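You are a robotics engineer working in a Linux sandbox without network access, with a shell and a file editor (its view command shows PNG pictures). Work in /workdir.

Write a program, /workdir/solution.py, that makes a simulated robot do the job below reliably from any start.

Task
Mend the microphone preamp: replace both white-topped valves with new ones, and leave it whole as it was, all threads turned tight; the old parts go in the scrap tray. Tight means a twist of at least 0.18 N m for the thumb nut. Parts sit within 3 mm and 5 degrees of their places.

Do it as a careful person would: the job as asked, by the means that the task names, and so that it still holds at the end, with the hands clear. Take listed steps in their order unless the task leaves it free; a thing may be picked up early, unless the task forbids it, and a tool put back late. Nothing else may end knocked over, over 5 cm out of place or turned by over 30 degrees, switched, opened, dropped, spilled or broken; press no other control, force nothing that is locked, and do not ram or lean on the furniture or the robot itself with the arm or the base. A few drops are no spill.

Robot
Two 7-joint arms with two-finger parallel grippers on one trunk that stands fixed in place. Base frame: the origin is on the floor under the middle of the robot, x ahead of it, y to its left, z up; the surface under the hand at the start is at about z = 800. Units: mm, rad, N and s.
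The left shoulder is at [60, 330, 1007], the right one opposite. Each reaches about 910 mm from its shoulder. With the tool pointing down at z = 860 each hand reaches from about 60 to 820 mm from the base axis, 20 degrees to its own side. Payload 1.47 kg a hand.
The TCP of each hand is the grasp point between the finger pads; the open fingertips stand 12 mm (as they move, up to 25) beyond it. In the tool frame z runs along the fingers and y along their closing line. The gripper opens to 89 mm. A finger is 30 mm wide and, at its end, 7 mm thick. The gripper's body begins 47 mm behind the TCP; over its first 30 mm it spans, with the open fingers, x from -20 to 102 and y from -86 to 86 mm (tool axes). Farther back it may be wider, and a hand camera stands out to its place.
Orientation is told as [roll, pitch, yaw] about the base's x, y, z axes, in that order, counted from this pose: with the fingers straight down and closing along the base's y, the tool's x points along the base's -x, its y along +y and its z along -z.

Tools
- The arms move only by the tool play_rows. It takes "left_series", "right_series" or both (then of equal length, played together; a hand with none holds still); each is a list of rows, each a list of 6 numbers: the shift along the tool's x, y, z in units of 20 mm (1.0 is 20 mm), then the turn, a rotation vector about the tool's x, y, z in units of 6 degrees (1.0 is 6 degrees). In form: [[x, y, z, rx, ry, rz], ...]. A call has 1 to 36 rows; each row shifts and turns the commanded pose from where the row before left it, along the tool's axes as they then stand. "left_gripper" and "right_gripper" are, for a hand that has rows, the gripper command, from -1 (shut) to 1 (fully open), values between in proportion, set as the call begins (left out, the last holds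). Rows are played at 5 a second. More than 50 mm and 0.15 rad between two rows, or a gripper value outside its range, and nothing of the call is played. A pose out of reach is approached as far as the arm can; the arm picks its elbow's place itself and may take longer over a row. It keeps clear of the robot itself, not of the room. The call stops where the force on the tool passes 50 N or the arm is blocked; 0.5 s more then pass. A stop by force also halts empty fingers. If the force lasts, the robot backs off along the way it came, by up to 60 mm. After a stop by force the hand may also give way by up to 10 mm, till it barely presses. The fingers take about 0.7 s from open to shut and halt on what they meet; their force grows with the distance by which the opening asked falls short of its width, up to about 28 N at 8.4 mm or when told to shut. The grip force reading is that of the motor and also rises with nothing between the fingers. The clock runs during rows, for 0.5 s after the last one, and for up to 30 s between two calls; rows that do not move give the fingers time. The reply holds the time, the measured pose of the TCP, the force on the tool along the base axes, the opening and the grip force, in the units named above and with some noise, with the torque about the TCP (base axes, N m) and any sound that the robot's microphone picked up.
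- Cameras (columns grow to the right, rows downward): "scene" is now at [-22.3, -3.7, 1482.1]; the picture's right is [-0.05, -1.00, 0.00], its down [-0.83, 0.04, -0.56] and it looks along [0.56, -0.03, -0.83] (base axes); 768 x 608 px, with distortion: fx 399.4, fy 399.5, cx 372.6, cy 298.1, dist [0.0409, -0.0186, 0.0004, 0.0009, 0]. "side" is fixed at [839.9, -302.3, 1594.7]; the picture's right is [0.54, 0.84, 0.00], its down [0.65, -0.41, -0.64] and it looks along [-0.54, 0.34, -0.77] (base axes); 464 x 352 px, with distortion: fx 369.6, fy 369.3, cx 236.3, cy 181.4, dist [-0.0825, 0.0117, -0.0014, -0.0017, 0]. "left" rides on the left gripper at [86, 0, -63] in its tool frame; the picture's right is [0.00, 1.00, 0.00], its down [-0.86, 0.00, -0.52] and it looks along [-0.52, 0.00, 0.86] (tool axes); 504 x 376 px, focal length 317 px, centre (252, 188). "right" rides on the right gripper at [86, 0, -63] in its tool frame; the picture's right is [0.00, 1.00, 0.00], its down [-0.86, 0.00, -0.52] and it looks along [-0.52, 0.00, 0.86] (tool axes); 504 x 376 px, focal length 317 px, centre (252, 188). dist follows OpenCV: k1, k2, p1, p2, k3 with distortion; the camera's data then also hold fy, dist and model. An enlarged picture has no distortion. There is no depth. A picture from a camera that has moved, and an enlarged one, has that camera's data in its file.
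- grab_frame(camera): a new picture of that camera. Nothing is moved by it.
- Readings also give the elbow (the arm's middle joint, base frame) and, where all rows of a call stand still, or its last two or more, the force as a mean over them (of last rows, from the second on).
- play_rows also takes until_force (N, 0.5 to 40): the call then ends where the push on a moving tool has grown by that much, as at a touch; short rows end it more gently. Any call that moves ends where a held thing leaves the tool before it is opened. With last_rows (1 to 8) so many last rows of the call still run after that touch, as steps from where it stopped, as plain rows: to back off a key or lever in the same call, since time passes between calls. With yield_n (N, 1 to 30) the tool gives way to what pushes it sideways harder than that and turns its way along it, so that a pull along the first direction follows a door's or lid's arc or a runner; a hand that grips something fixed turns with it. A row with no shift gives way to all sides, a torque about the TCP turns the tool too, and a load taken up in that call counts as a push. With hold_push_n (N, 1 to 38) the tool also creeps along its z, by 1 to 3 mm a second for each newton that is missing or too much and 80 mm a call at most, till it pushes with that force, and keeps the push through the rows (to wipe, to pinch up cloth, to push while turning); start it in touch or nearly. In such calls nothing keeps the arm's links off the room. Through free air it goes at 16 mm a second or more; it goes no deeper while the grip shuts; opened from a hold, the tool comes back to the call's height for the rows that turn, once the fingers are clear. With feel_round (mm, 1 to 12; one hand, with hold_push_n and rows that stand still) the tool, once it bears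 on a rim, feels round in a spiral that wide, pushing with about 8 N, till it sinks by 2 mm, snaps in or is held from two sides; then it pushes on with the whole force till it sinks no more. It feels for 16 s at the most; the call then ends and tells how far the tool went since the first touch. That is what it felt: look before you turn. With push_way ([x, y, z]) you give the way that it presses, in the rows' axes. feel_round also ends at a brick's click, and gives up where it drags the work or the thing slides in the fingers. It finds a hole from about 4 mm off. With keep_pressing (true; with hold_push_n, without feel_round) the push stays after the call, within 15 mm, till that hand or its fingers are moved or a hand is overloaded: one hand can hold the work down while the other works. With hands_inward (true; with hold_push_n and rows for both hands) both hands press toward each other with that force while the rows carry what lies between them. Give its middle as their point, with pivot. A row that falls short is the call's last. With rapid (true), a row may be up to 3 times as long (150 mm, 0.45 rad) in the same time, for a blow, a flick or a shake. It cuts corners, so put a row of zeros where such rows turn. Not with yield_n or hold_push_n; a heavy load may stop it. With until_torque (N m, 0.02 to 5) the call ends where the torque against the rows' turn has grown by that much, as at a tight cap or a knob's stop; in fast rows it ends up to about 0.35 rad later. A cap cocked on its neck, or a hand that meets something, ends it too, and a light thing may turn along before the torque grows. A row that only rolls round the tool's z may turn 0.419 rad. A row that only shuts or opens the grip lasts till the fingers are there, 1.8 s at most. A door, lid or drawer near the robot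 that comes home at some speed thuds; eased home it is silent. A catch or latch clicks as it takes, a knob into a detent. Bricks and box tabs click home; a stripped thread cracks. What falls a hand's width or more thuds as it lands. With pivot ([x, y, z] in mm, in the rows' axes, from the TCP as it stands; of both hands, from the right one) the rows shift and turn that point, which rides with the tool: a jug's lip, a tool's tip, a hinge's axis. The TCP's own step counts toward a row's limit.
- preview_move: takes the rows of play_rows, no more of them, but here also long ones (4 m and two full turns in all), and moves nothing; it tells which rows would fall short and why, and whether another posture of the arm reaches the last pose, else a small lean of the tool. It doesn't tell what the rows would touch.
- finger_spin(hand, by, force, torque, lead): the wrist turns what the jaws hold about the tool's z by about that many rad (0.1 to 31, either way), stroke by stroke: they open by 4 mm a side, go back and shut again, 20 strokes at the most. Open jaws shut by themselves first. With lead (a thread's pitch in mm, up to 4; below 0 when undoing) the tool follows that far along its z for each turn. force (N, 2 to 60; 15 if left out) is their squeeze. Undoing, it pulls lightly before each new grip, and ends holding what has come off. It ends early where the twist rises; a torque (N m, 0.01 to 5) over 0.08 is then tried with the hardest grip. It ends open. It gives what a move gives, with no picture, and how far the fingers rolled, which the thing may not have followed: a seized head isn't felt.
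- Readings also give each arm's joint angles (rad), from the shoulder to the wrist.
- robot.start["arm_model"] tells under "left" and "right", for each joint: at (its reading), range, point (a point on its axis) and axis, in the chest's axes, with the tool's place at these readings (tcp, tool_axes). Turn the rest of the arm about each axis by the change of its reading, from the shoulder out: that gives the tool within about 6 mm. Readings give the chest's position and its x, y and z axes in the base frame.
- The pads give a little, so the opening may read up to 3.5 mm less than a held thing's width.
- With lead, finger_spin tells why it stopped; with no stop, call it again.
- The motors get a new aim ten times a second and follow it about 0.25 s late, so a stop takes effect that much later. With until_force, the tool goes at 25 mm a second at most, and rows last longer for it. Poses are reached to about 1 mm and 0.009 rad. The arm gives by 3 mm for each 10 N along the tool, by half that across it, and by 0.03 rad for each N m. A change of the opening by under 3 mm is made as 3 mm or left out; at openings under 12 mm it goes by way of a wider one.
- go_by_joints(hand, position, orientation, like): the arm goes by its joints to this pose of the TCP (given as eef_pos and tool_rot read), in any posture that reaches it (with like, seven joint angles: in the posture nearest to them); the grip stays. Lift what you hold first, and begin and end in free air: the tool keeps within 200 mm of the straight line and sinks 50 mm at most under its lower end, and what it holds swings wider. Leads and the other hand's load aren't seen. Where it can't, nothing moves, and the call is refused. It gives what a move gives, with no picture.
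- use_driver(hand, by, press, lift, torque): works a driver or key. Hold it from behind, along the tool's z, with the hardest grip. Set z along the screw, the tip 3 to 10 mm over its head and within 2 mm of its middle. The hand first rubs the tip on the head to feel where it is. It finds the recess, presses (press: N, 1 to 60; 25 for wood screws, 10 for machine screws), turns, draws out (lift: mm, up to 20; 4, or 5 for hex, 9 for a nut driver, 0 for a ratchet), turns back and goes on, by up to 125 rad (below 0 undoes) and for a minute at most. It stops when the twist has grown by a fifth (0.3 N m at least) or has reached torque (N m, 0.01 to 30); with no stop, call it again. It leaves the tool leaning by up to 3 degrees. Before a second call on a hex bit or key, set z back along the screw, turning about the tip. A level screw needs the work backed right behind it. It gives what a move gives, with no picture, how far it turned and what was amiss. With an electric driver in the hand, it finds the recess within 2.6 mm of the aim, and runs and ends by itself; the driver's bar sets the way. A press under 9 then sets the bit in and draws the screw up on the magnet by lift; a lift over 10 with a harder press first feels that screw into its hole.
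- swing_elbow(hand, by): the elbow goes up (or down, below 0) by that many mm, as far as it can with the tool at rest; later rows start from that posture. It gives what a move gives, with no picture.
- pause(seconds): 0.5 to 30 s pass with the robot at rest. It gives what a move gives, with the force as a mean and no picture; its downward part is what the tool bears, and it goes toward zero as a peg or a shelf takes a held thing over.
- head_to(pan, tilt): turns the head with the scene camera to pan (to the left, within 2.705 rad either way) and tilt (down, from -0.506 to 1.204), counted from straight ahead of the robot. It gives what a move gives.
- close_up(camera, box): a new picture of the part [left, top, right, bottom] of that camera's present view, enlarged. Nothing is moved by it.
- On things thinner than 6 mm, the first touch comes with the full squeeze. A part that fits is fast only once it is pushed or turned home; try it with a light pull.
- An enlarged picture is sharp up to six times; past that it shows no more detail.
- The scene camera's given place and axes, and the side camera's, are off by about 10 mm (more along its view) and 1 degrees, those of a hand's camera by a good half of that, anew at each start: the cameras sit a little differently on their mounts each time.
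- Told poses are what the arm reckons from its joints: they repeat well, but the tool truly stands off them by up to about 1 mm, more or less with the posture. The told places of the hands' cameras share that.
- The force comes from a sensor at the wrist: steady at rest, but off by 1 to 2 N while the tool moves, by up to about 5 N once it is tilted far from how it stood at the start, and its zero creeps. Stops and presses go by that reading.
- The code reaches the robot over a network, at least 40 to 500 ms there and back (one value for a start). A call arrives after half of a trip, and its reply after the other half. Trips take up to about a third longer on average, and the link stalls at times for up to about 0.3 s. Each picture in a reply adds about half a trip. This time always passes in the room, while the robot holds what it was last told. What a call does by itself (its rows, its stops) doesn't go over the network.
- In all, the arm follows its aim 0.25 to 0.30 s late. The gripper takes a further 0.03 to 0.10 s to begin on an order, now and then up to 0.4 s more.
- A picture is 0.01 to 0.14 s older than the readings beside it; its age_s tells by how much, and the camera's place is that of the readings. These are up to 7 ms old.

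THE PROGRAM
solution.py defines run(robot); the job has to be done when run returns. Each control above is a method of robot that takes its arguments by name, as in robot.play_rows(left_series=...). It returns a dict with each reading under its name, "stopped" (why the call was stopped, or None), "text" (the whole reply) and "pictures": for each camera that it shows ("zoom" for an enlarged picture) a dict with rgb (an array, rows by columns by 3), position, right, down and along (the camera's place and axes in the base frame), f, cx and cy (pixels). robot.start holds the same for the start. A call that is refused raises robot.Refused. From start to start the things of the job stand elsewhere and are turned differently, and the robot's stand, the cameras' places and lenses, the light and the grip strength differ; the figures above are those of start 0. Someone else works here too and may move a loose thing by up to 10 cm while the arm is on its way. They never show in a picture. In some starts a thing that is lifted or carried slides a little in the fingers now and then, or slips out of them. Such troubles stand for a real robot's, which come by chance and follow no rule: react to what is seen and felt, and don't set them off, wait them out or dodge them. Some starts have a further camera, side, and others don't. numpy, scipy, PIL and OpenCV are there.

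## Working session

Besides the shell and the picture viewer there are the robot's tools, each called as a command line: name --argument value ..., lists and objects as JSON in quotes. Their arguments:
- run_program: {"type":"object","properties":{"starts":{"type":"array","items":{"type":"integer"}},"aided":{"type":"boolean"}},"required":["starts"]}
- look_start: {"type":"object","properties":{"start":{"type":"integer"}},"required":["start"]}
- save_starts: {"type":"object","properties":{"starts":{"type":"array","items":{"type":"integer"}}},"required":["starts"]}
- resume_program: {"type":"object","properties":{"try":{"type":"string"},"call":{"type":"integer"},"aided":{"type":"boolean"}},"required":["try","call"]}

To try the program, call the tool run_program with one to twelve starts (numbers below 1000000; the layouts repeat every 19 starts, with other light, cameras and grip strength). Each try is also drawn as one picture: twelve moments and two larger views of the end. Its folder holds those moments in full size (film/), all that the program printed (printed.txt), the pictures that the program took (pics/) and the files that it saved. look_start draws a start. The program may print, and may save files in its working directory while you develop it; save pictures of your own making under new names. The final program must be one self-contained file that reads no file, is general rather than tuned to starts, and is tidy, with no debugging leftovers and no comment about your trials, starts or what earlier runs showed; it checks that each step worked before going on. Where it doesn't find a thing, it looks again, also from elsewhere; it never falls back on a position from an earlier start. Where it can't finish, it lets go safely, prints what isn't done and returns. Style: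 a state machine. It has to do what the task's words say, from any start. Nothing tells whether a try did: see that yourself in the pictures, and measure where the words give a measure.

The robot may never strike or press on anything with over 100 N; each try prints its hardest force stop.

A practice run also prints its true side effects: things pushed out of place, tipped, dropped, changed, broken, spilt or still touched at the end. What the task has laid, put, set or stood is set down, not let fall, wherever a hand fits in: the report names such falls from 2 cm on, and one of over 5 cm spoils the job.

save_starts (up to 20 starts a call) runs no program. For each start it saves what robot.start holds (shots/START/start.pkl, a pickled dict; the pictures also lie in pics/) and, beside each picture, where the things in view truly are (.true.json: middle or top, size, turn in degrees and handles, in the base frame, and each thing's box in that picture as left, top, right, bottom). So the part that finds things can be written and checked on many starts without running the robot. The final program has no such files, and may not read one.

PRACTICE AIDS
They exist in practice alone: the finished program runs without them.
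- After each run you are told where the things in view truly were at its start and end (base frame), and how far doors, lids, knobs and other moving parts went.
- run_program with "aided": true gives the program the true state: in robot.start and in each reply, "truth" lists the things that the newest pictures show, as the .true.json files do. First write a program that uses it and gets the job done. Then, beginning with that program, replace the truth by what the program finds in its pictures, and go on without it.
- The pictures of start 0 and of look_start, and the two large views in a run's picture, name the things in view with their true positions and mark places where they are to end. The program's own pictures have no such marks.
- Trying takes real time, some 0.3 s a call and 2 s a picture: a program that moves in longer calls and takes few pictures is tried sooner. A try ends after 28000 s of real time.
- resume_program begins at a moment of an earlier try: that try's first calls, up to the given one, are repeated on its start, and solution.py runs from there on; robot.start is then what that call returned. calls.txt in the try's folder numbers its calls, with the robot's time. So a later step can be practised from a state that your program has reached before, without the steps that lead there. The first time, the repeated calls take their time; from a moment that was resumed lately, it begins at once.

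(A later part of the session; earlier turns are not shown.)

```bash
cd /workdir && cat src/a_base.py src/b_see.py
```

```text
"""Replace the white-topped valves of the microphone preamp.

The job is a state machine (class Job). Lengths are in mm, angles in rad, forces in N.
"""
import itertools
from collections import Counter
from contextlib import contextmanager, suppress
from dataclasses import dataclass, replace

import cv2
import numpy as np
from scipy import ndimage
from scipy.optimize import least_squares, minimize
from scipy.spatial.transform import Rotation

DEG = np.pi / 180
UP = np.array([0.0, 0.0, 1.0])
NO_POINTS = np.zeros((0, 3))

# Sizes of the things; the heights are counted from the floor.
TABLE = 800.0
CHASSIS_TOP = TABLE + 52
GUARD_SIZE = np.array([185.0, 51.0, 75.0])
GUARD_TOP = CHASSIS_TOP + GUARD_SIZE[2]
STUD_TOP = GUARD_TOP + 11
GUARD_PERCH = 13.5
NUT_RADIUS, NUT_HEIGHT, NUT_PITCH = 13.5, 15.0, 1.0
NUT_TOP = GUARD_TOP + NUT_HEIGHT
VALVE_RADIUS, VALVE_LENGTH = 11.0, 60.0
VALVE_FOOT = CHASSIS_TOP + 2
VALVE_TOP = VALVE_FOOT + VALVE_LENGTH
SOCKET_TOP = VALVE_FOOT + 7.2
SOCKETS = (-69.0, -27.0, 27.0, 69.0)
TRAY_SIZE = np.array([125.0, 80.0, 30.0])
TRAY_FLOOR = TABLE + 3
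HOLDER_SIZE = np.array([100.0, 45.0, 16.0])
NUT_SIZE = np.array([2 * NUT_RADIUS, 2 * NUT_RADIUS, NUT_HEIGHT])
LYING_VALVE = np.array([VALVE_LENGTH, 2 * VALVE_RADIUS, 2 * VALVE_RADIUS])
STANDING_VALVE = LYING_VALVE[::-1]
NUT_CIRCLES, SOCKET_CIRCLES, GUARD_CIRCLES = (13.1, 3.5), (13.0, 6.8), (4.4,)
CLUTTER_TOP = TABLE + 66
STAND_FRONT = 216.0


# ---------------------------------------------------------------- geometry

def unit(vector):
    return np.asarray(vector, float) / np.linalg.norm(vector)


def wrap(angle, period=2 * np.pi):
    return (angle + period / 2) % period - period / 2


def heading(angle):
    return np.array([np.cos(angle), np.sin(angle), 0.0])


def bearing(vector):
    return float(np.arctan2(vector[1], vector[0]))


def at(place, z):
    return np.array([place[0], place[1], z], float)


def turn(rotvec):
    return Rotation.from_rotvec(rotvec).as_matrix()


def rotvec_of(matrix):
    return Rotation.from_matrix(matrix).as_rotvec()


def angle_between(axes, other):
    return float(np.linalg.norm(rotvec_of(axes.T @ other)))


def frame(z, x):
    """Axes with the given z, and their x as near as can be to the given one."""
    z = unit(z)
    x = unit(x - z * np.dot(x, z))
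    return np.stack([x, np.cross(z, x), z], axis=1)


def downward(side, lean=0.0, toward=0.0):
    """Tool axes: fingers down, camera on the given side, then the fingers leaned toward a bearing."""
    return turn(-lean * heading(toward + np.pi / 2)) @ frame(-UP, heading(side))


def circle(radius, z=0.0, count=36):
    angles = np.linspace(0, 2 * np.pi, count, endpoint=False)
    return np.stack([radius * np.cos(angles), radius * np.sin(angles), np.full(count, z)], axis=1)


def corners(size):
    """Corners of a box that stands on the origin."""
    return np.array(list(itertools.product((-0.5, 0.5), (-0.5, 0.5), (0.0, 1.0)))) * size


def rolled(size):
    """The size of a box after a quarter turn about its length."""
    return size[[0, 2, 1]]


def lattice(size, step=12.0):
    """Points throughout a box that stands on the origin."""
    shares = [np.linspace(low, low + 1, int(np.ceil(length / step)) + 1) for low, length in zip((-0.5, -0.5, 0), size)]
    return np.array(list(itertools.product(*shares))) * size


@dataclass
class Spot:
    """Where a thing is on the bench, and how it is turned about the vertical."""
    x: float
    y: float
    yaw: float = 0.0

    @property
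    def xy(self):
        return np.array([self.x, self.y])

    def turned_to(self, yaw):
        return Spot(self.x, self.y, yaw)

    def point(self, along=0.0, across=0.0, z=0.0):
        return self.carry(np.array([along, across, z]))

    def carry(self, points):
        """From the thing's own axes to the base frame."""
        c, s = np.cos(self.yaw), np.sin(self.yaw)
        return points @ np.array([[c, s, 0], [-s, c, 0], [0, 0, 1]]) + [self.x, self.y, 0.0]

    def own(self, points):
        """From the base frame to the thing's own axes."""
        c, s = np.cos(self.yaw), np.sin(self.yaw)
        return (points - [self.x, self.y, 0.0]) @ np.array([[c, -s, 0], [s, c, 0], [0, 0, 1]])

    def gap(self, other):
        return float(np.linalg.norm(self.xy - other.xy))


class Grid:
    """A rectangle of the bench in square cells; the first index runs along x."""

    def __init__(self, low, high, step):
        self.low, self.step = np.array(low[:2], float), step
        self.x, self.y = np.meshgrid(np.arange(low[0], high[0], step), np.arange(low[1], high[1], step),
                                     indexing="ij")
        self.shape = self.x.shape

    @classmethod
    def around(cls, middle, reach, step):
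        return cls(np.asarray(middle[:2]) - reach, np.asarray(middle[:2]) + reach + step / 2, step)

    def points(self, z):
        return np.stack([self.x, self.y, np.full(self.shape, z)], axis=-1)

    def place(self, index):
        return self.low + np.asarray(index) * self.step

    def cells(self, points):
        index = np.rint((points[..., :2] - self.low) / self.step).astype(int)
        return index[..., 0].clip(0, self.shape[0] - 1), index[..., 1].clip(0, self.shape[1] - 1)

    def read(self, values, points):
        return values[self.cells(points)]

    def distance_from(self, marked):
        return ndimage.distance_transform_edt(~marked) * self.step if marked.any() else np.full(self.shape, 1e3)

    def offsets(self, reach):
        """The level offsets of a square kernel's cells from its middle."""
        count = int(np.ceil(reach / self.step))
        return np.stack(np.mgrid[-count:count + 1, -count:count + 1, 0:1], axis=-1)[:, :, 0] * self.step

    def disc(self, radius, hole=0.0):
        """A round kernel."""
        distance = np.linalg.norm(self.offsets(radius), axis=-1)
        return ((distance <= radius) & (distance >= hole)).astype(np.uint8)

    def beyond(self, size, yaw, reach):
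        """A kernel that tells how far its cells lie outside a rectangle (below 0: inside)."""
        own = Spot(0, 0, yaw).own(self.offsets(np.linalg.norm(size[:2]) / 2 + 1.5 * reach))
        return (abs(own) - size / 2)[..., :2].max(axis=-1)


class View:
    """A picture with its camera.

    The mount corrects the camera's place and turn, in its own axes; blinds are convex bodies in its way."""

    def __init__(self, picture, mount=np.zeros(6), blinds=()):
        self.picture, self.blinds = picture, list(blinds)
        self.rgb = np.asarray(picture["rgb"], np.float32)
        axes = np.stack([picture["right"], picture["down"], picture["along"]], axis=1)
        self.origin = picture["position"] + axes @ mount[:3]
        self.axes = axes @ turn(mount[3:])
        self.focal = np.array([picture["f"], picture.get("fy", picture["f"])], float)
        self.centre = np.array([picture["cx"], picture["cy"]], float)
        self.dist = picture.get("dist")

    def project(self, points):
        local = (np.asarray(points, float) - self.origin) @ self.axes
        flat = local[..., :2] / np.maximum(local[..., 2:], 1.0)
        if self.dist is not None:
            k1, k2, p1, p2, k3 = self.dist
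            x, y = flat[..., 0], flat[..., 1]
            r2 = np.minimum(x * x + y * y, 2.0)
            gain = 1 + k1 * r2 + k2 * r2 ** 2 + k3 * r2 ** 3
            flat = np.stack([x * gain + 2 * p1 * x * y + p2 * (r2 + 2 * x * x),
                             y * gain + p1 * (r2 + 2 * y * y) + 2 * p2 * x * y], axis=-1)
        return flat * self.focal + self.centre - 0.5

    def covers(self, points, border=2):
        pixels = self.project(points)
        return ((pixels >= border) & (pixels <= np.array(self.rgb.shape[1::-1]) - 1 - border)).all(axis=-1)

    def pixel_size(self, point):
        return np.linalg.norm(point - self.origin) / self.focal[0]

    def sample(self, points, image=None):
        """The picture (or an image of its size) at a two-dimensional array of points."""
        pixels = self.project(points).astype(np.float32)
        return cv2.remap(self.rgb if image is None else image, pixels[..., 0], pixels[..., 1],
                         cv2.INTER_LINEAR, borderMode=cv2.BORDER_REPLICATE)

    def plan(self, grid, z):
        """The picture as a plan of the level at height z."""
        points = grid.points(z)
        ratio = grid.step / self.pixel_size(points[grid.shape[0] // 2, grid.shape[1] // 2])
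        return self.sample(points, cv2.GaussianBlur(self.rgb, (0, 0), 0.4 * ratio) if ratio > 1.5 else None)

    def onto(self, points, z):
        """Where the lines of sight through the points meet the level at height z."""
        rays = points - self.origin
        return self.origin + rays * ((z - self.origin[2]) / rays[..., 2:])

    def shadow(self, grid, body, z):
        """The cells at height z that a convex body hides."""
        body = body[body[:, 2] < self.origin[2] - 10]
        mask = np.zeros(grid.shape, np.uint8)
        if len(body) > 2:
            cells = np.clip((self.onto(body, z)[:, 1::-1] - grid.low[::-1]) / grid.step, -2e4, 2e4)
            cv2.fillConvexPoly(mask, cv2.convexHull(np.rint(cells).astype(np.int32)), 1)
        return mask > 0

    def shows(self, grid, z, bodies=()):
        """The cells at height z that are in the picture, and hidden neither by blinds nor by these bodies."""
        cells = self.covers(grid.points(z))
        for body in [*self.blinds, *bodies]:
            cells &= ~self.shadow(grid, body, z)
        return cells


# ---------------------------------------------------------------- seeing

GUARD_SHOWS = 0.8


def ramp(values, low, high):
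    return np.clip((values - low) / (high - low), 0, 1).astype(np.float32)


def brightness(rgb):
    return rgb.mean(axis=-1) + 4


def yellowness(rgb):
    """Near 1 on brass and wood; near 0 on grey, red and orange."""
    red, green, blue = np.moveaxis(rgb + 6, -1, 0)
    return ramp((green - blue) / green, 0.15, 0.35) * ramp(green / red, 0.52, 0.62) * ramp(red / green, 0.98, 1.08)


def brassiness(rgb):
    """Yellow, or the white and lemon of brass that glares."""
    red, green, blue = np.moveaxis(rgb, -1, 0)
    return np.maximum(yellowness(rgb), ramp(np.minimum(red, green), 195, 220))


def redness(rgb):
    red, green, blue = np.moveaxis(rgb + 6, -1, 0)
    return ramp(red / np.maximum(green, blue), 1.4, 2.0) * ramp(blue / green, 0.55, 0.7)


def woodiness(rgb):
    """The holder's wood and its white label, in a picture scaled so that the bench is 100."""
    red, green, blue = np.moveaxis(rgb + 4, -1, 0)
    wood = ramp((red - blue) / red, 0.22, 0.36) * ramp(green / red, 0.55, 0.65) * ramp(red, 70, 100)
    label = ramp(np.minimum(red, blue), 125, 145)
    return cv2.morphologyEx(np.maximum(wood, label), cv2.MORPH_CLOSE, np.ones((3, 3)))


def darkness(rgb):
    """The guard's dark grey, in a picture scaled so that the bench is 100."""
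    return ramp(-rgb.max(axis=-1), -68, -52)


def mean_in(image, kernel):
    return cv2.filter2D(image.astype(np.float32), -1, (kernel / kernel.sum()).astype(np.float32),
                        borderType=cv2.BORDER_REPLICATE)


def peak(image):
    return np.unravel_index(np.argmax(image), image.shape)


def descend(cost, start, step):
    simplex = start + np.vstack([np.zeros(len(start)), np.eye(len(start)) * step])
    return minimize(cost, start, method="Nelder-Mead", options=dict(initial_simplex=simplex, xatol=0.05, fatol=5e-4))


def outline(view, body, spot, count=120):
    """Points on the edge of a convex body as the view shows it, and the ways out from them.

    The points are in the body's axes, the ways out are level and in the base frame."""
    flat = view.onto(spot.carry(body), body[:, 2].max())
    hull = cv2.convexHull(flat[:, :2].astype(np.float32), returnPoints=False).ravel()
    following = np.roll(hull, -1)
    sides = flat[following] - flat[hull]
    lengths = np.linalg.norm(sides, axis=1)
    ends = np.cumsum(lengths)
    run = (np.arange(count) + 0.5) * ends[-1] / count
    side = np.searchsorted(ends, run)
    share = (1 - (ends[side] - run) / lengths[side])[:, None]
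    points = body[hull[side]] * (1 - share) + body[following[side]] * share
    return points, np.cross(sides[side], UP) / lengths[side, None]


def fit_outline(view, image, body, spot, widths=(5.0, 2.5, 1.0)):
    """Shift and turn a convex body till its outline lies where the image falls off. Gives its spot and that fall."""
    size = np.linalg.norm(body[:, :2], axis=1).max()
    pixel = view.pixel_size(spot.point(z=body[:, 2].max()))
    for width in np.maximum(widths, 1.2 * pixel):
        smooth = cv2.GaussianBlur(image, (0, 0), width / pixel)
        points, outward = outline(view, body, spot)

        def moved(change, start=spot):
            return Spot(start.x + change[0], start.y + change[1], start.yaw + change[2] / size)

        def rise(change):
            edge = moved(change).carry(points)
            both = view.project(np.stack([edge + outward * width, edge - outward * width]))
            outer, inner = ndimage.map_coordinates(smooth, [both[..., 1], both[..., 0]], order=1, mode="nearest")
            return float((outer - inner).mean())

        best = descend(rise, np.zeros(3), width)
        spot = moved(best.x)
    return spot, -best.fun


def find_circle(view, near, radii, reach):
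    """Level circles round one middle, within reach of a point and at its height.

    Gives their spot, and how well the picture's edges follow them (1 is all the way round)."""
    step = max(max(radii) / 40, 0.5 * view.pixel_size(near))
    grid = Grid.around(near, reach + max(radii) + 2, step)
    light = cv2.GaussianBlur(np.log(brightness(view.plan(grid, near[2]))), (0, 0), 1.8)
    slope = np.stack(np.gradient(light), axis=-1) @ [1, 1j]
    grain = slope ** 2 / (abs(slope) ** 2 + (3 * np.median(abs(slope))) ** 2 + 1e-9)
    offsets = grid.offsets(max(radii) + 2) @ [1, 1j, 0]
    weight = sum(np.exp(-((abs(offsets) - radius) / (2 * step)) ** 2) / np.sqrt(radius) for radius in radii)
    kernel = weight / weight.sum() * np.exp(2j * np.angle(offsets))
    score = sum(cv2.filter2D(np.float32(part(grain)), -1, np.float32(part(kernel))) for part in (np.real, np.imag))
    score *= np.linalg.norm(grid.points(near[2]) - near, axis=-1) < reach
    labels, _ = ndimage.label(score >= 0.85 * score.max())
    crown = (score - 0.85 * score.max() + 1e-6) * (labels == labels[peak(score)])
    return Spot(*grid.place(ndimage.center_of_mass(crown))), float(score.max())


def spot_nut(view, grid, foot, allowed=True):
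    """The most nut-like patch on the grid: brass, as wide as the nut, with nothing yellow round it."""
    z = foot + NUT_HEIGHT
    rgb = view.plan(grid, z)
    brass = brassiness(rgb) * view.covers(grid.points(z))
    score = mean_in(brass, grid.disc(12, 5)) - 2 * mean_in(yellowness(rgb), grid.disc(24, 19))
    light = brightness(rgb)
    if foot > TABLE:
        score *= ramp(mean_in(light, grid.disc(12, 5)) / mean_in(light, grid.disc(23, 17)), 1.0, 1.5)
    else:
        score -= mean_in(brass, grid.disc(24, 19))
    index = peak(score * allowed)
    return Spot(*grid.place(index)) if (score * allowed)[index] > 0.4 else None


def find_nut(view, near, reach, foot):
    """The nut's axis, if the nut stands at that height within reach of a place."""
    spot = spot_nut(view, Grid.around(near, reach, 1.0), foot)
    if spot is None:
        return None
    spot, roundness = find_circle(view, spot.point(z=foot + NUT_HEIGHT), NUT_CIRCLES, 7)
    return spot if roundness > 0.35 else None


def edge_strength(view, log_rgb, spot, size, z):
    """How clearly the long edges of a level rectangle show."""
    along = np.linspace(-0.48, 0.48, 48) * size[0]
    strength = 0.0
    for side in (-0.5, 0.5):
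        lines = [np.stack([along, np.full(48, side * size[1] + off), np.full(48, z)], axis=1) for off in (-1.2, 1.2)]
        first, second = view.sample(spot.carry(np.array(lines)), log_rgb)
        strength += np.tanh(np.linalg.norm((first - second).reshape(6, 8, 3).mean(axis=1), axis=1) / 0.4).mean()
    return strength


def find_guard_turn(view, hole, z=GUARD_TOP, span=np.pi / 2):
    """The spot of the guard's hole, turned within a span till it fits the guard's edges; and how clear these are."""
    blur = max(0.7, 0.6 / view.pixel_size(hole.point(z=z)))
    log_rgb = cv2.GaussianBlur(np.log(view.rgb + 8), (0, 0), blur)
    spots = [hole.turned_to(hole.yaw + change) for change in np.arange(-span, span, 0.2 * DEG)]
    strength = ndimage.gaussian_filter1d([edge_strength(view, log_rgb, spot, GUARD_SIZE, z) for spot in spots], 2)
    return spots[np.argmax(strength)], float(strength.max())


def read_socket(view, socket):
    """Whether a socket is empty, or holds an old valve (white top) or a sound one; the view is from above."""
    if find_circle(view, socket.point(z=SOCKET_TOP), SOCKET_CIRCLES, 6)[1] > 0.66:
        return "empty"
    chassis = np.array([[(along, across, CHASSIS_TOP) for along in range(-12, 13, 2)] for across in (-24, 24)])
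    dome = np.array([circle(radius, VALVE_TOP - drop) for radius, drop in ((3, 5), (5, 6), (7, 7), (8.5, 9))])
    ground, top = (brightness(view.sample(socket.carry(points))) for points in (chassis, dome))
    return "old" if np.percentile(top, 25) > 1.2 * np.median(ground) else "sound"


def read_tray(view, tray):
    """Points 2 mm apart on what lies in the red tray, and how many valves would cover as much."""
    points = tray.carry(Grid(8 - TRAY_SIZE / 2, TRAY_SIZE / 2 - 7, 2.0).points(TRAY_FLOOR + 10))
    grid = Grid.around(tray.xy, TRAY_SIZE[0], 2.0)
    covered = grid.read(view.shows(grid, TRAY_FLOOR + 10), points) & (redness(view.sample(points)) < 0.3)
    return points[large_patches(covered, 25)], int(np.ceil((4 * covered.sum() - 300) / 880))


def bare_bench(view, grid, open_cells):
    """Those of the open cells in which the view shows the bench's even grey."""
    log_rgb = cv2.GaussianBlur(np.log(view.plan(grid, TABLE) + 6), (0, 0), 1.6 / grid.step)
    light = log_rgb.mean(axis=-1)
    tint = log_rgb - light[..., None]
    slope = np.linalg.norm(np.gradient(log_rgb, grid.step, axis=(0, 1)), axis=(0, 3)) / np.sqrt(3)
    even = open_cells & (slope < 0.018) & (np.linalg.norm(tint, axis=-1) < 0.25)
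    if even.sum() < 50:
        return even
    typical = even & (light >= np.median(light[even]))
    change = light - np.median(light[typical])
    return (even & (np.linalg.norm(tint - np.median(tint[typical], axis=0), axis=-1) < 0.09)
            & (change > -0.7) & (change < 0.3))


def large_patches(mask, cells):
    labels, _ = ndimage.label(mask)
    return mask & (np.bincount(labels.ravel()) >= cells)[labels]


def find_box(looks, grid, sizes, allowed=True):
    """The size and the spot of a box that stands on the bench in one of these sizes, or None.

    A look is a view and an image of the box's colour in it."""
    best = (0.9, None)
    for (view, image), size in itertools.product(looks, sizes):
        z = TABLE + size[2]
        signed = (2 * view.sample(grid.points(z), image) - 1) * view.shows(grid, z)
        for yaw in np.arange(0, np.pi, 6 * DEG):
            beyond = grid.beyond(size, yaw, 14)
            score = (mean_in(signed, beyond < -1) - mean_in(signed, (beyond > 2) & (beyond < 14))) * allowed
            if score.max() > best[0]:
                best = (score.max(), (view, image, Spot(*grid.place(peak(score)), yaw)))
    if best[1] is None:
        return None
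    view, image, near = best[1]
    fits = [(size, *fit_outline(view, image, corners(size) + UP * TABLE, near)) for size in sizes]
    size, spot, _ = max(fits, key=lambda fit: fit[2])
    return (size, spot.turned_to(wrap(spot.yaw, np.pi))) if spot.gap(near) < 30 else None


def spot_valves(view, grid, bare, allowed):
    """Spots at which something as large as a lying valve breaks the bare bench."""
    light = np.log(brightness(view.plan(grid, TABLE + VALVE_RADIUS)))
    weight = cv2.GaussianBlur(bare.astype(np.float32), (0, 0), 12 / grid.step)
    bench = cv2.GaussianBlur(light * bare, (0, 0), 12 / grid.step) / (weight + 1e-6)
    other = ramp(cv2.dilate(abs(light - bench), np.ones((2, 2))), 0.1, 0.45) * (allowed & ~bare & (weight > 0.02))
    scores = []
    yaws = np.arange(0, np.pi, 10 * DEG)
    for yaw in yaws:
        beyond = grid.beyond(LYING_VALVE - [4, 0, 0], yaw, 11)
        rim = (beyond > 3) & (beyond < 11)
        scores.append((mean_in(other, beyond < -3) - 1.3 * mean_in(other, rim)) * ramp(mean_in(bare, rim), 0.1, 0.3))
    score, found = np.max(scores, axis=0), []
    while score.max() > 0.45:
        index = peak(score)
        found.append(Spot(*grid.place(index), yaws[np.argmax([each[index] for each in scores])]))
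        along, across = np.moveaxis(abs(found[-1].own(grid.points(0))[..., :2]), -1, 0)
        score[(along < 45) & (across < 20)] = 0
    return found


def valve_marks():
    """What a valve shows, as pairs of points of which the second is the lighter one.

    A point is (from the pins' ends, sideways, toward the viewer). Gives the pairs, and for each the weight of its
    contrast, the weight of a contrast either way, and whether it tells that the top is dark."""
    heights = np.linspace(42.5, 57.5, 12)
    radii = np.interp(heights, [42, 48, 52, 55, 56, 60], [11, 11, 9.2, 5.5, 2.6, 0])
    slopes = np.arctan(-np.gradient(radii, heights))
    dome = [[(height + gap * np.sin(slope), side * (radius + gap * np.cos(slope)), 0) for gap in (-1.2, 1.2)]
            for height, radius, slope in zip(heights, radii, slopes) for side in (-1, 1)]
    collar = [[(height, side * across, 5.5) for height in (44.5, 36)] for side in (-1, 1) for across in (8, 9, 10)]
    micas = [[(height + step, 9.6 * np.sin(arc), 9.6 * np.cos(arc)) for step in (off, 0)]
             for height in (15.0, 39.3) for arc in np.linspace(-1.1, 1.1, 9) for off in (-1.6, 1.6)]
    anode, glass = ([[(height, side * (radius + gap), 0) for gap in (-1.2, 1.2)]
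                     for height in np.linspace(18, 36, 8) for side in (-1, 1)] for radius in (6.0, VALVE_RADIUS))
    plain = [[(height, side * (across + gap), 0) for gap in (-0.8, 0.8)] for side in (-1, 1)
             for height, across in ((0, 8), (0, 10), (2, 9), (3, 10.5), (4.5, 9), (-3.6, 2), (-3.6, 4), (-6, 1))]
    ends = [[(54.3 - height, side * across, 0), (height, side * across, 0)] for side in (-1, 1)
            for height, across in ((-3, 1), (-3, 2), (-1, 4), (-1, 5.5), (8, 9), (11, 9.5))]
    parts = [(dome, 0.28, 0, 1), (collar, 0.12, 0, 1), (ends, 0.1, 0, 1), (micas, 0.35, 0, 0), (anode, 0.15, 0, 0),
             (glass, 0.1, 0, 0), (plain, 0, -0.15, 0)]
    return (np.concatenate([part[0] for part in parts]),
            *np.array([(signed / len(pairs), either / len(pairs), top) for pairs, signed, either, top in parts
                       for _ in pairs]).T)


VALVE_PAIRS, VALVE_SIGNED, VALVE_EITHER, VALVE_DARK = valve_marks()


def valve_match(view, log_light, middles, ways, white=False):
    """How well valves with these middles, and these ways from pins to top, match the picture (1 is very well)."""
    sideways = np.cross(ways, view.origin - middles)
    sideways /= np.linalg.norm(sideways, axis=-1, keepdims=True)
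    axes = np.stack([ways, sideways, np.cross(sideways, ways)], axis=1)
    points = middles[:, None] + (VALVE_PAIRS.reshape(-1, 3) - [VALVE_LENGTH / 2, 0, 0]) @ axes
    pixels = view.project(points)
    light = ndimage.map_coordinates(log_light, [pixels[..., 1], pixels[..., 0]], order=1, mode="nearest")
    contrast = np.tanh((light[:, 1::2] - light[:, ::2]) / 0.3)
    return contrast @ (VALVE_SIGNED * (1 - 2 * white * VALVE_DARK)) + abs(contrast) @ VALVE_EITHER


def valve_light(view, point, blur):
    return cv2.GaussianBlur(np.log(brightness(view.rgb) + 6), (0, 0), max(0.5, blur / view.pixel_size(point)))


def find_valve(view, near, reach=6.0, sweep=12 * DEG, white=False):
    """A lying valve close to a spot, either way round. Gives its spot (yaw: from pins to top) and its match."""
    z = TABLE + VALVE_RADIUS

    def match(log_light, poses):
        poses = np.atleast_2d(poses)
        yaws = near.yaw + poses[:, 2] / 25
        return valve_match(view, log_light, near.carry(np.c_[poses[:, :2], np.full(len(poses), z)]),
                           np.stack([np.cos(yaws), np.sin(yaws), 0 * yaws], axis=1), white)

    rough, sharp = (valve_light(view, near.point(z=z), blur) for blur in (0.7, 0.4))
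    results = []
    for flip in (0, np.pi):
        poses = np.array(list(itertools.product(np.arange(-reach - 3, reach + 3.1, 1.0),
                                                np.arange(-reach, reach + 0.1, 1.5),
                                                25 * (flip + np.arange(-sweep, sweep + 0.01, 4 * DEG)))))
        rough_match = np.concatenate([match(rough, some) for some in np.array_split(poses, 20)])
        results += [descend(lambda pose: -match(sharp, pose)[0], start, 0.7)
                    for start in poses[np.argsort(-rough_match)[:3]]]
    best = min(results, key=lambda result: result.fun)
    return Spot(*near.point(*best.x[:2])[:2], wrap(near.yaw + best.x[2] / 25)), -best.fun
```

```bash
cd /workdir && cat src/c_hand.py src/d_bench.py
```

```text
# ---------------------------------------------------------------- the hands

CAMERA = np.array([86.0, 0.0, -63.0])
SIGHT = np.array([-0.5175, 0.0, 0.8557])
LEVEL_LEAN = 31.2 * DEG
FULL_OPENING = 88.9
WRIST = 247.0
STILL = [0.0] * 6


class Trouble(Exception):
    """A step did not work out; the job may try it again."""


class Missing(Trouble):
    """A thing is not where it was taken to be."""

    def __init__(self, name, what="is not where it was"):
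        super().__init__(f"the {name} {what}")
        self.name = name


class Slipped(Missing):
    """A thing has left the fingers."""


class Link:
    """The robot, and its newest reply."""

    def __init__(self, robot):
        self.robot = robot
        self.reply = robot.start

    def call(self, control, **arguments):
        try:
            self.reply = getattr(self.robot, control)(**arguments)
        except self.robot.Refused as refusal:
            raise Trouble(f"{control} was refused: {refusal}") from None
        return self.reply

    def picture(self, camera, box=None):
        if box is None:
            return self.robot.grab_frame(camera=camera)["pictures"][camera]
        return self.robot.close_up(camera=camera, box=box)["pictures"]["zoom"]


def fingertip(opening):
    """How far the fingertips stand beyond the TCP."""
    return float(np.interp(opening, [0, 22, 33, 44, 58, 71, 89], [25, 25.8, 25.6, 24.3, 22.1, 19.1, 13]))


def finger_points(opening, side):
    """Points on one finger and its links, in the tool's axes; the lowest lie closest together."""
    tip, inner = fingertip(opening), opening / 2
    points = []
    for height in (0, 5, 10, 15, 22, 30, 40, 52):
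        points += [(x, side * y, tip - height) for x in np.linspace(-15, 15, 11 if height < 16 else 5)
                   for y in (inner, inner + 8)]
        if height >= 10:
            points += [(x, side * (inner + np.interp(height, [35, 52], [17, 21])), tip - height)
                       for x in np.linspace(-12, 12, 7)]
    knuckle = np.array([62 + 0.36 * (opening - 22), -45])
    for y, z in [*np.linspace([inner + 21, tip - 52], knuckle, 5)[1:], knuckle - [0, 20]]:
        points += [(x, side * y, z) for x in (-15, 0, 15)]
    return np.array(points)


def body_points():
    """Points on the gripper's body, the box on its back, the camera with its bracket, and the wrist."""
    boxes = [((48, 108, 33), 0, -80), ((72, 106, 70), 0, -150), ((30, 40, 42), -48, -119),
             ((36, 36, 45), 88, -95), ((40, 20, 40), 55, -125)]
    return np.vstack([lattice(np.array(size), 14) + (x, 0, z) for size, x, z in boxes]
                     + [circle(50, z, 16) for z in range(-165, -310, -20)])


BODY_POINTS = body_points()


def hand_points(opening):
    return np.vstack([finger_points(opening, -1), finger_points(opening, 1), BODY_POINTS])


def sight_pose(target, distance, axes):
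    """The place of the TCP from which the hand's camera looks at the target."""
    return target - axes @ (SIGHT * distance + CAMERA)


class Hand:
    """One arm. It keeps count of its commanded pose, from which all rows go on.

    Its mount is its camera's error, its bias is how far off it reckons its own place."""

    def __init__(self, link, name):
        self.link, self.name = link, name
        start = link.robot.start
        model = start["arm_model"][name]
        self.shoulder = np.array(start["chest position"]) + model["point"][0]
        self.roll_sign = -np.sign(np.dot(model["axis"][6], model["tool_axes"][2]))
        self.mount, self.bias = np.zeros(6), np.zeros(3)
        self.place, self.axes = self.measured()

    def read(self, reading):
        return np.array(self.link.reply[f"{self.name}_{reading}"], float)

    @property
    def opening(self):
        return float(self.read("gripper_width"))

    def measured(self):
        turned = Rotation.from_euler("xyz", self.read("tool_rot")).as_matrix()
        return self.read("eef_pos") - self.bias, turned @ downward(np.pi)

    def sync(self):
        self.place, self.axes = self.measured()

    def outward(self, place):
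        return bearing(place[:2] - self.shoulder[:2])

    def stance(self, place, axes):
        """How far the wrist is from the shoulder, and how far its last joint is from the middle of its range."""
        to_shoulder = self.shoulder - (place - WRIST * axes[:, 2])
        along = to_shoulder @ axes[:, 2]
        across = to_shoulder - along * axes[:, 2]
        stretch = np.hypot(along, np.linalg.norm(across) - 76)
        to_elbow = to_shoulder * 0.55 + UP * np.sqrt(max(325 ** 2 - stretch ** 2 / 4, 0)) * 0.5
        return stretch, float(np.arctan2(-to_elbow @ axes[:, 1], -to_elbow @ axes[:, 0]))

    def reaches(self, place, axes, farthest=636):
        stretch, roll = self.stance(place, axes)
        return 230 < stretch < farthest and abs(roll) < 155 * DEG

    def eased(self, place, axes):
        """The pose, leaned outward as little as it takes to reach it."""
        hinge = -heading(self.outward(place) + np.pi / 2)
        options = [turn(hinge * lean) @ axes for lean in np.arange(0, 46, 2) * DEG]
        return place, next((each for each in options if self.stance(place, each)[0] < 630), axes)

    def angles(self, place, axes, roll=None):
        """The camera's side and the lean, counted so that the last joint stays within its range."""
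        swing = np.cross(-UP, axes[:, 2])
        swing *= np.arccos(np.clip(-axes[2, 2], -1, 1)) / max(np.linalg.norm(swing), 1e-9)
        roll = self.stance(place, axes)[1] if roll is None else roll
        expected = self.outward(place - WRIST * axes[:, 2]) + roll
        return np.array([expected + wrap(bearing(turn(-swing) @ axes[:, 0]) - expected), swing[0], swing[1]])

    def path(self, poses, step=45.0, sweep=0.14):
        """Legs of evenly spaced poses, from the commanded pose through the given ones."""
        place = self.place
        angles = self.angles(place, self.axes, self.roll_sign * self.read("joint angles")[6])
        legs = []
        for goal, axes in poses:
            change = self.angles(goal, axes) - angles
            if abs(wrap(change[0])) < 10 * DEG and np.linalg.norm(goal - place) < 100:
                change[0] = wrap(change[0])
            turning = abs(change[0]) + np.linalg.norm(change[1:])
            count = int(max(1, np.ceil(np.linalg.norm(goal - place) / step), np.ceil(turning / sweep)))
            leg = []
            for share in np.arange(1, count + 1) / count:
                side, *swing = angles + change * share
                leg.append((place + (goal - place) * share, turn([*swing, 0.0]) @ downward(side)))
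            legs.append(leg)
            place, angles = goal, angles + change
        return legs

    def rows(self, poses):
        place, axes, rows = self.place, self.axes, []
        for goal, goal_axes in poses:
            rows.append([*map(float, axes.T @ (goal - place) / 20),
                         *map(float, rotvec_of(axes.T @ goal_axes) / (6 * DEG))])
            place, axes = goal, goal_axes
        return rows

    def play(self, rows, opening=None, **options):
        if opening is not None:
            options[f"{self.name}_gripper"] = float(np.clip(2 * opening / FULL_OPENING - 1, -1, 1))
        return self.link.call("play_rows", **{f"{self.name}_series": rows}, **options)

    def mind_elbow(self):
        """Keep the elbow off the trunk, and the right one turned in, clear of the shelf on the wall."""
        line = unit(self.place - WRIST * self.axes[:, 2] - self.shoulder)
        elbow = self.read("elbow") - self.shoulder
        elbow, up = elbow - line * (elbow @ line), UP - line * line[2]
        swivel = np.arctan2(elbow @ np.cross(up, line), elbow @ up)
        if abs(swivel) > 62 * DEG or (self.name == "right" and 3 * DEG < swivel < 28 * DEG):
            rise = np.linalg.norm(elbow) * np.linalg.norm(up) * (np.cos(44 * DEG) - np.cos(swivel))
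            if abs(rise) > 10:
                self.link.call("swing_elbow", hand=self.name, by=float(rise))
                self.sync()

    def is_at(self, place, axes, slack):
        now, now_axes = self.measured()
        return np.linalg.norm(now - place) < 6 * slack and angle_between(now_axes, axes) < 3 * DEG * slack

    def follow(self, poses, opening=None, step=45.0, slack=1.0):
        """Go through free air by way of the poses; a last stretch that falls short is tried once more."""
        for goals in (poses, poses[-1:]):
            way = [pose for leg in self.path(goals, step) for pose in leg + leg[-1:]]
            for part in np.array_split(np.arange(len(way)), np.ceil(len(way) / 7) if step > 20 else 1):
                stopped = self.play(self.rows([way[index] for index in part]), opening)["stopped"]
                if stopped:
                    self.sync()
                    raise Trouble(f"the {self.name} hand was stopped: {stopped}")
                self.place, self.axes = way[part[-1]]
                if part[-1] < len(way) - 1:
                    self.mind_elbow()
            if self.is_at(*poses[-1], slack):
                return
            self.sync()
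            self.mind_elbow()
        raise Trouble(f"the {self.name} hand fell short of its aim")

    def go(self, place, axes=None, opening=None, step=45.0):
        self.follow([(place, self.axes if axes is None else axes)], opening, step)

    def settle(self, place, axes=None, opening=None, step=45.0):
        """Go, and take up what the arm misses by."""
        axes = self.axes if axes is None else axes
        self.go(place, axes, opening, step)
        if np.linalg.norm(self.measured()[0] - place) > 0.3:
            self.sync()
            self.go(place, axes)

    def creep(self, goal, force, slowly):
        length = np.linalg.norm(goal - self.place)
        slowly = min(slowly, length)
        marks = np.r_[np.linspace(0, length - slowly, int(np.ceil((length - slowly) / 3.5)) + 1)[1:],
                      np.linspace(length - slowly, length, int(np.ceil(slowly / 0.6)) + 1)[1:]]
        rows = self.rows([(self.place + (goal - self.place) * mark / length, self.axes) for mark in marks])
        for first in range(0, len(rows), 36):
            if self.play(rows[first:first + 36], until_force=force)["stopped"]:
                self.sync()
                return True
        self.place = goal
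        return False

    def feel(self, goal, force=2.5, slowly=0.0):
        """Go straight toward the goal, the last mm slowly, till the tool is pushed against. Tells whether it is.

        The force reading jumps at times, so a touch counts only if it comes again at the same place."""
        way, touched_at = unit(goal - self.place), None
        while self.creep(goal, force, slowly):
            if touched_at is not None and (self.place - touched_at) @ way < 1.0:
                return True
            if (goal - self.place) @ way < 1.5:
                return False
            touched_at, slowly = self.place, np.inf
        return False

    def press(self, rows, force, **options):
        """Play rows while pushing down, then ease off. Gives the height under the push, and the reply."""
        down = list(map(float, -self.axes[2]))
        reply = self.play(rows, hold_push_n=force, push_way=down, **options)
        height = self.measured()[0][2]
        self.play([STILL] * 8, hold_push_n=2, push_way=down, yield_n=1)
        self.sync()
        return height, reply

    def blinds(self):
        """What stands in the camera's way, in the tool's axes."""
        swelling = corners(np.full(3, 8.0)) - 4 * UP
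        return [(finger_points(self.opening, side)[:-9, None] + swelling).reshape(-1, 3) for side in (-1, 1)]

    def view(self, target=None, reach=None):
        """A picture by the hand's camera; with a target, enlarged to the part within reach of it."""
        place, axes = self.measured()
        blinds = [body @ axes.T + place for body in self.blinds()]
        picture = self.link.picture(self.name, None if target is None else self.box_round(target, reach))
        return View(dict(picture, position=picture["position"] - self.bias), self.mount, blinds)

    def box_round(self, target, reach):
        place, axes = self.measured()
        whole = dict(self.link.robot.start["pictures"][self.name], position=place + axes @ CAMERA,
                     right=axes[:, 1], down=axes @ np.cross(SIGHT, [0, 1, 0]), along=axes @ SIGHT)
        view = View(whole, self.mount)
        size = np.array(view.rgb.shape[1::-1], float)
        half = size / 2 * np.clip(2 * reach / view.pixel_size(target) / size[1], 1 / 6, 1)
        middle = np.clip(view.project(target), half, size - half)
        return [int(round(side)) for side in (*(middle - half), *(middle + half))]


def fit_mount(sightings, guess):
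    """The camera's error on its mount, and the nut's place, from sightings of the nut's top.

    A sighting is (picture, line of sight in the camera's axes, expected error in mm)."""
    def misses(values):
        out = [values[:3] / 6, values[3:6] / (0.7 * DEG), [(values[8] - NUT_TOP) / 0.7]]
        for picture, ray, error in sightings:
            view = View(picture, values[:6])
            out.append((view.onto(view.origin + view.axes @ ray, values[8]) - values[6:])[:2] / error)
        return np.concatenate(out)

    best = least_squares(misses, np.r_[np.zeros(6), guess.xy, NUT_TOP], loss="soft_l1", f_scale=2,
                         x_scale=[1, 1, 1, 0.01, 0.01, 0.01, 1, 1, 1])
    return best.x[:6], Spot(*best.x[6:8]), best.fun[7:]


# ---------------------------------------------------------------- the bench

@dataclass(eq=False)
class Thing:
    """A box that stands for a thing, or for a part of one."""
    name: str
    size: np.ndarray
    spot: Spot
    foot: float = TABLE

    @property
    def top(self):
        return self.spot.point(z=self.foot + self.size[2])

    def raised(self, by):
        return replace(self, foot=self.foot + by)

    def shifted(self, by):
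        return replace(self, spot=Spot(*(self.spot.xy + by[:2]), self.spot.yaw))

    def corners(self, margin=0.0):
        return self.spot.carry(corners(self.size + [2 * margin, 2 * margin, 0]) + UP * self.foot)

    def points(self):
        return self.spot.carry(lattice(self.size) + UP * self.foot)

    def distance(self, points):
        beyond = abs(self.spot.own(points) - UP * (self.foot + self.size[2] / 2)) - self.size / 2
        outside = np.linalg.norm(np.maximum(beyond, 0), axis=-1)
        if self.name != "tray":
            return outside
        from_wall = -beyond[..., :2].max(axis=-1) - 3
        return np.where(from_wall > 0, np.hypot(from_wall, outside), outside)

    def level_distance(self, points):
        return np.linalg.norm(np.maximum(abs(self.spot.own(points)) - self.size / 2, 0)[..., :2], axis=-1)


def lying_valve(view, near, name):
    """The new or stray valve that lies close to a spot, and how well it matches the picture."""
    spot, match = find_valve(view, near, 8.0, 20 * DEG, white=name == "stray valve")
    return Thing(name, LYING_VALVE, spot), match


class Bench:
    """What is known of the preamp, of the loose things on and round it, and of the room between them."""

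    def __init__(self):
        self.stud = Spot(450.0, 0.0)
        self.sockets = dict.fromkeys(SOCKETS, "unseen")
        self.things = []
        self.scrap = NO_POINTS
        self.front = np.inf
        self.bare = self.free = self.guard_fell = False
        self.grid = self.top = self.clutter = self.from_clutter = None

    def all(self, name):
        return [thing for thing in self.things if thing.name == name]

    def one(self, name):
        if not self.all(name):
            raise Missing(name, "is not in sight")
        return self.all(name)[0]

    def forget(self, *names):
        self.things = [thing for thing in self.things if thing.name not in names]

    @contextmanager
    def supposing(self, thing, moved):
        """The bench as it would be with a thing moved."""
        things, self.things = self.things, [other for other in self.things if other is not thing] + [moved]
        try:
            yield
        finally:
            self.things = things

    def on_preamp(self, name, size, along=0.0, across=0.0, foot=CHASSIS_TOP):
        return Thing(name, np.array(size, float), Spot(*self.stud.point(along, across)[:2], self.stud.yaw), foot)

    def preamp(self):
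        parts = [self.on_preamp("chassis", (232, 132, 52), across=-30, foot=TABLE),
                 *(self.on_preamp("knob", (24, 12, 38), along, 41, TABLE) for along in (-86, 86)),
                 self.on_preamp("transformers", (210, 55, 62), across=-65),
                 self.on_preamp("stud", (5, 5, STUD_TOP - CHASSIS_TOP))]
        return parts + [self.on_preamp("seated valve", STANDING_VALVE, along, foot=VALVE_FOOT)
                        for along, content in self.sockets.items() if content != "empty"]

    def clearance(self, points, but=None):
        """How far the points are from all things but one; what is low down is left to the touch."""
        gap = min(thing.distance(points).min() for thing in self.preamp() + self.things if thing is not but)
        if self.grid is None:
            return gap
        high = points[points[:, 2] > TABLE + 25]
        above = np.maximum(high[:, 2] - CLUTTER_TOP, 0)
        return min(gap, np.hypot(self.grid.read(self.from_clutter, high), above).min(initial=gap))

    def room_for(self, size, keep_free):
        """For each cell, how ill it suits a thing of that size: it is bare, and best away from all else."""
        grid, points = self.grid, self.grid.points(TABLE)
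        free = self.free & (self.from_clutter > 20) & (grid.x > self.front)
        for thing in self.preamp() + self.things:
            free &= thing.level_distance(points) > 3
        wanted = np.zeros(grid.shape, bool)
        wanted[grid.cells(keep_free[keep_free[:, 2] < TABLE + size[2] + 20])] = True
        cost = sum(weight * np.maximum(reach - grid.distance_from(cells), 0) ** 2
                   for cells, reach, weight in ((~free, 20, 0.3), (~self.top, 70, 0.04), (wanted, 40, 0.15)))
        return np.where(grid.distance_from(~free) > 3, cost, np.inf).astype(np.float32)

    def read(self, views, lacking, white):
        """Make out the bare bench, and the lacking things, in views from above. Gives spots that may hold a valve."""
        grid = self.grid = self.grid or Grid((STAND_FRONT, self.stud.y - 220), (960, self.stud.y + 320), 2.0)
        solids = [thing.corners(1) for thing in self.preamp() + self.all("guard")]
        shown = [view.shows(grid, TABLE, solids) for view in views]
        bares = [bare_bench(view, grid, cells) for view, cells in zip(views, shown)]
        bare = self.bare = self.bare | large_patches(np.any(bares, axis=0), 800)
        top = np.maximum.accumulate(np.maximum.accumulate(bare, axis=0)[:, ::-1], axis=1)[:, ::-1]
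        near_top = cv2.dilate(top.astype(np.uint8), grid.disc(14)) > 0
        self.top = top
        self.clutter = top & ~self.filled(bare) & np.any(shown, axis=0)
        overhead = [grid.read(cells, view.onto(grid.points(TABLE + 35), TABLE)) for view, cells in zip(views, bares)]
        self.free |= self.filled(bare) & self.filled(np.any(overhead, axis=0))
        self.read_boxes(views, bares, lacking)
        if "nut" in lacking:
            self.read_nut(views)
        self.sort_out_clutter()
        return self.likely_valves(views, bares, [cells & near_top for cells in shown], white)

    def filled(self, cells):
        return cv2.morphologyEx(cells.astype(np.uint8), cv2.MORPH_CLOSE, self.grid.disc(4)) > 0

    def sort_out_clutter(self):
        """Clutter is what stands on the bench and is none of the known things; under these the bench is free."""
        for thing in self.preamp() + self.things:
            near = thing.level_distance(self.grid.points(TABLE)) <= 14
            self.clutter &= ~near
            self.front = min(self.front, thing.corners()[:, 0].min())
            if thing in self.things and thing.foot == TABLE:
                self.free |= near & self.top
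        self.from_clutter = self.grid.distance_from(cv2.erode(self.clutter.astype(np.uint8), self.grid.disc(6)) > 0)

    def beside_preamp(self):
        return self.top & (self.preamp()[0].level_distance(self.grid.points(TABLE)) > 10)

    def read_boxes(self, views, bares, lacking):
        balanced = [(view, view.rgb * 100 / np.median(view.plan(self.grid, TABLE)[bare], axis=0))
                    for view, bare in zip(views, bares) if bare.any()]
        guard_sizes, beside = [GUARD_SIZE] + [rolled(GUARD_SIZE)] * self.guard_fell, self.beside_preamp()
        roomy = self.grid.distance_from(~self.free) > 15
        for name, sizes, colour, allowed in (("tray", [TRAY_SIZE], redness, beside),
                                             ("holder", [HOLDER_SIZE], woodiness, beside),
                                             ("guard", guard_sizes, darkness, beside & roomy)):
            if name in lacking:
                box = find_box([(view, colour(rgb)) for view, rgb in balanced], self.grid, sizes, allowed)
                if box is not None:
                    self.things.append(Thing(name, *box))

    def read_nut(self, views):
        for view in views:
            spot = spot_nut(view, self.grid, TABLE, self.beside_preamp())
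            spot = spot and find_nut(view, spot.xy, 20, TABLE)
            if spot is not None and not self.all("nut"):
                self.things.append(Thing("nut", NUT_SIZE, spot))

    def likely_valves(self, views, bares, shown, white):
        found, spots = [], []
        for view, bare, cells in zip(views, bares, shown):
            cells = cells & view.shows(self.grid, TABLE + VALVE_RADIUS, [thing.corners(1) for thing in self.things])
            found += [find_valve(view, spot, white=each) for spot in spot_valves(view, self.grid, bare, cells)
                      for each in {False, white}]
        for spot, match in sorted(found, key=lambda pair: -pair[1]):
            if match > 0.25 and all(spot.gap(other) > 20 for other in spots):
                spots.append(spot)
        return spots
```

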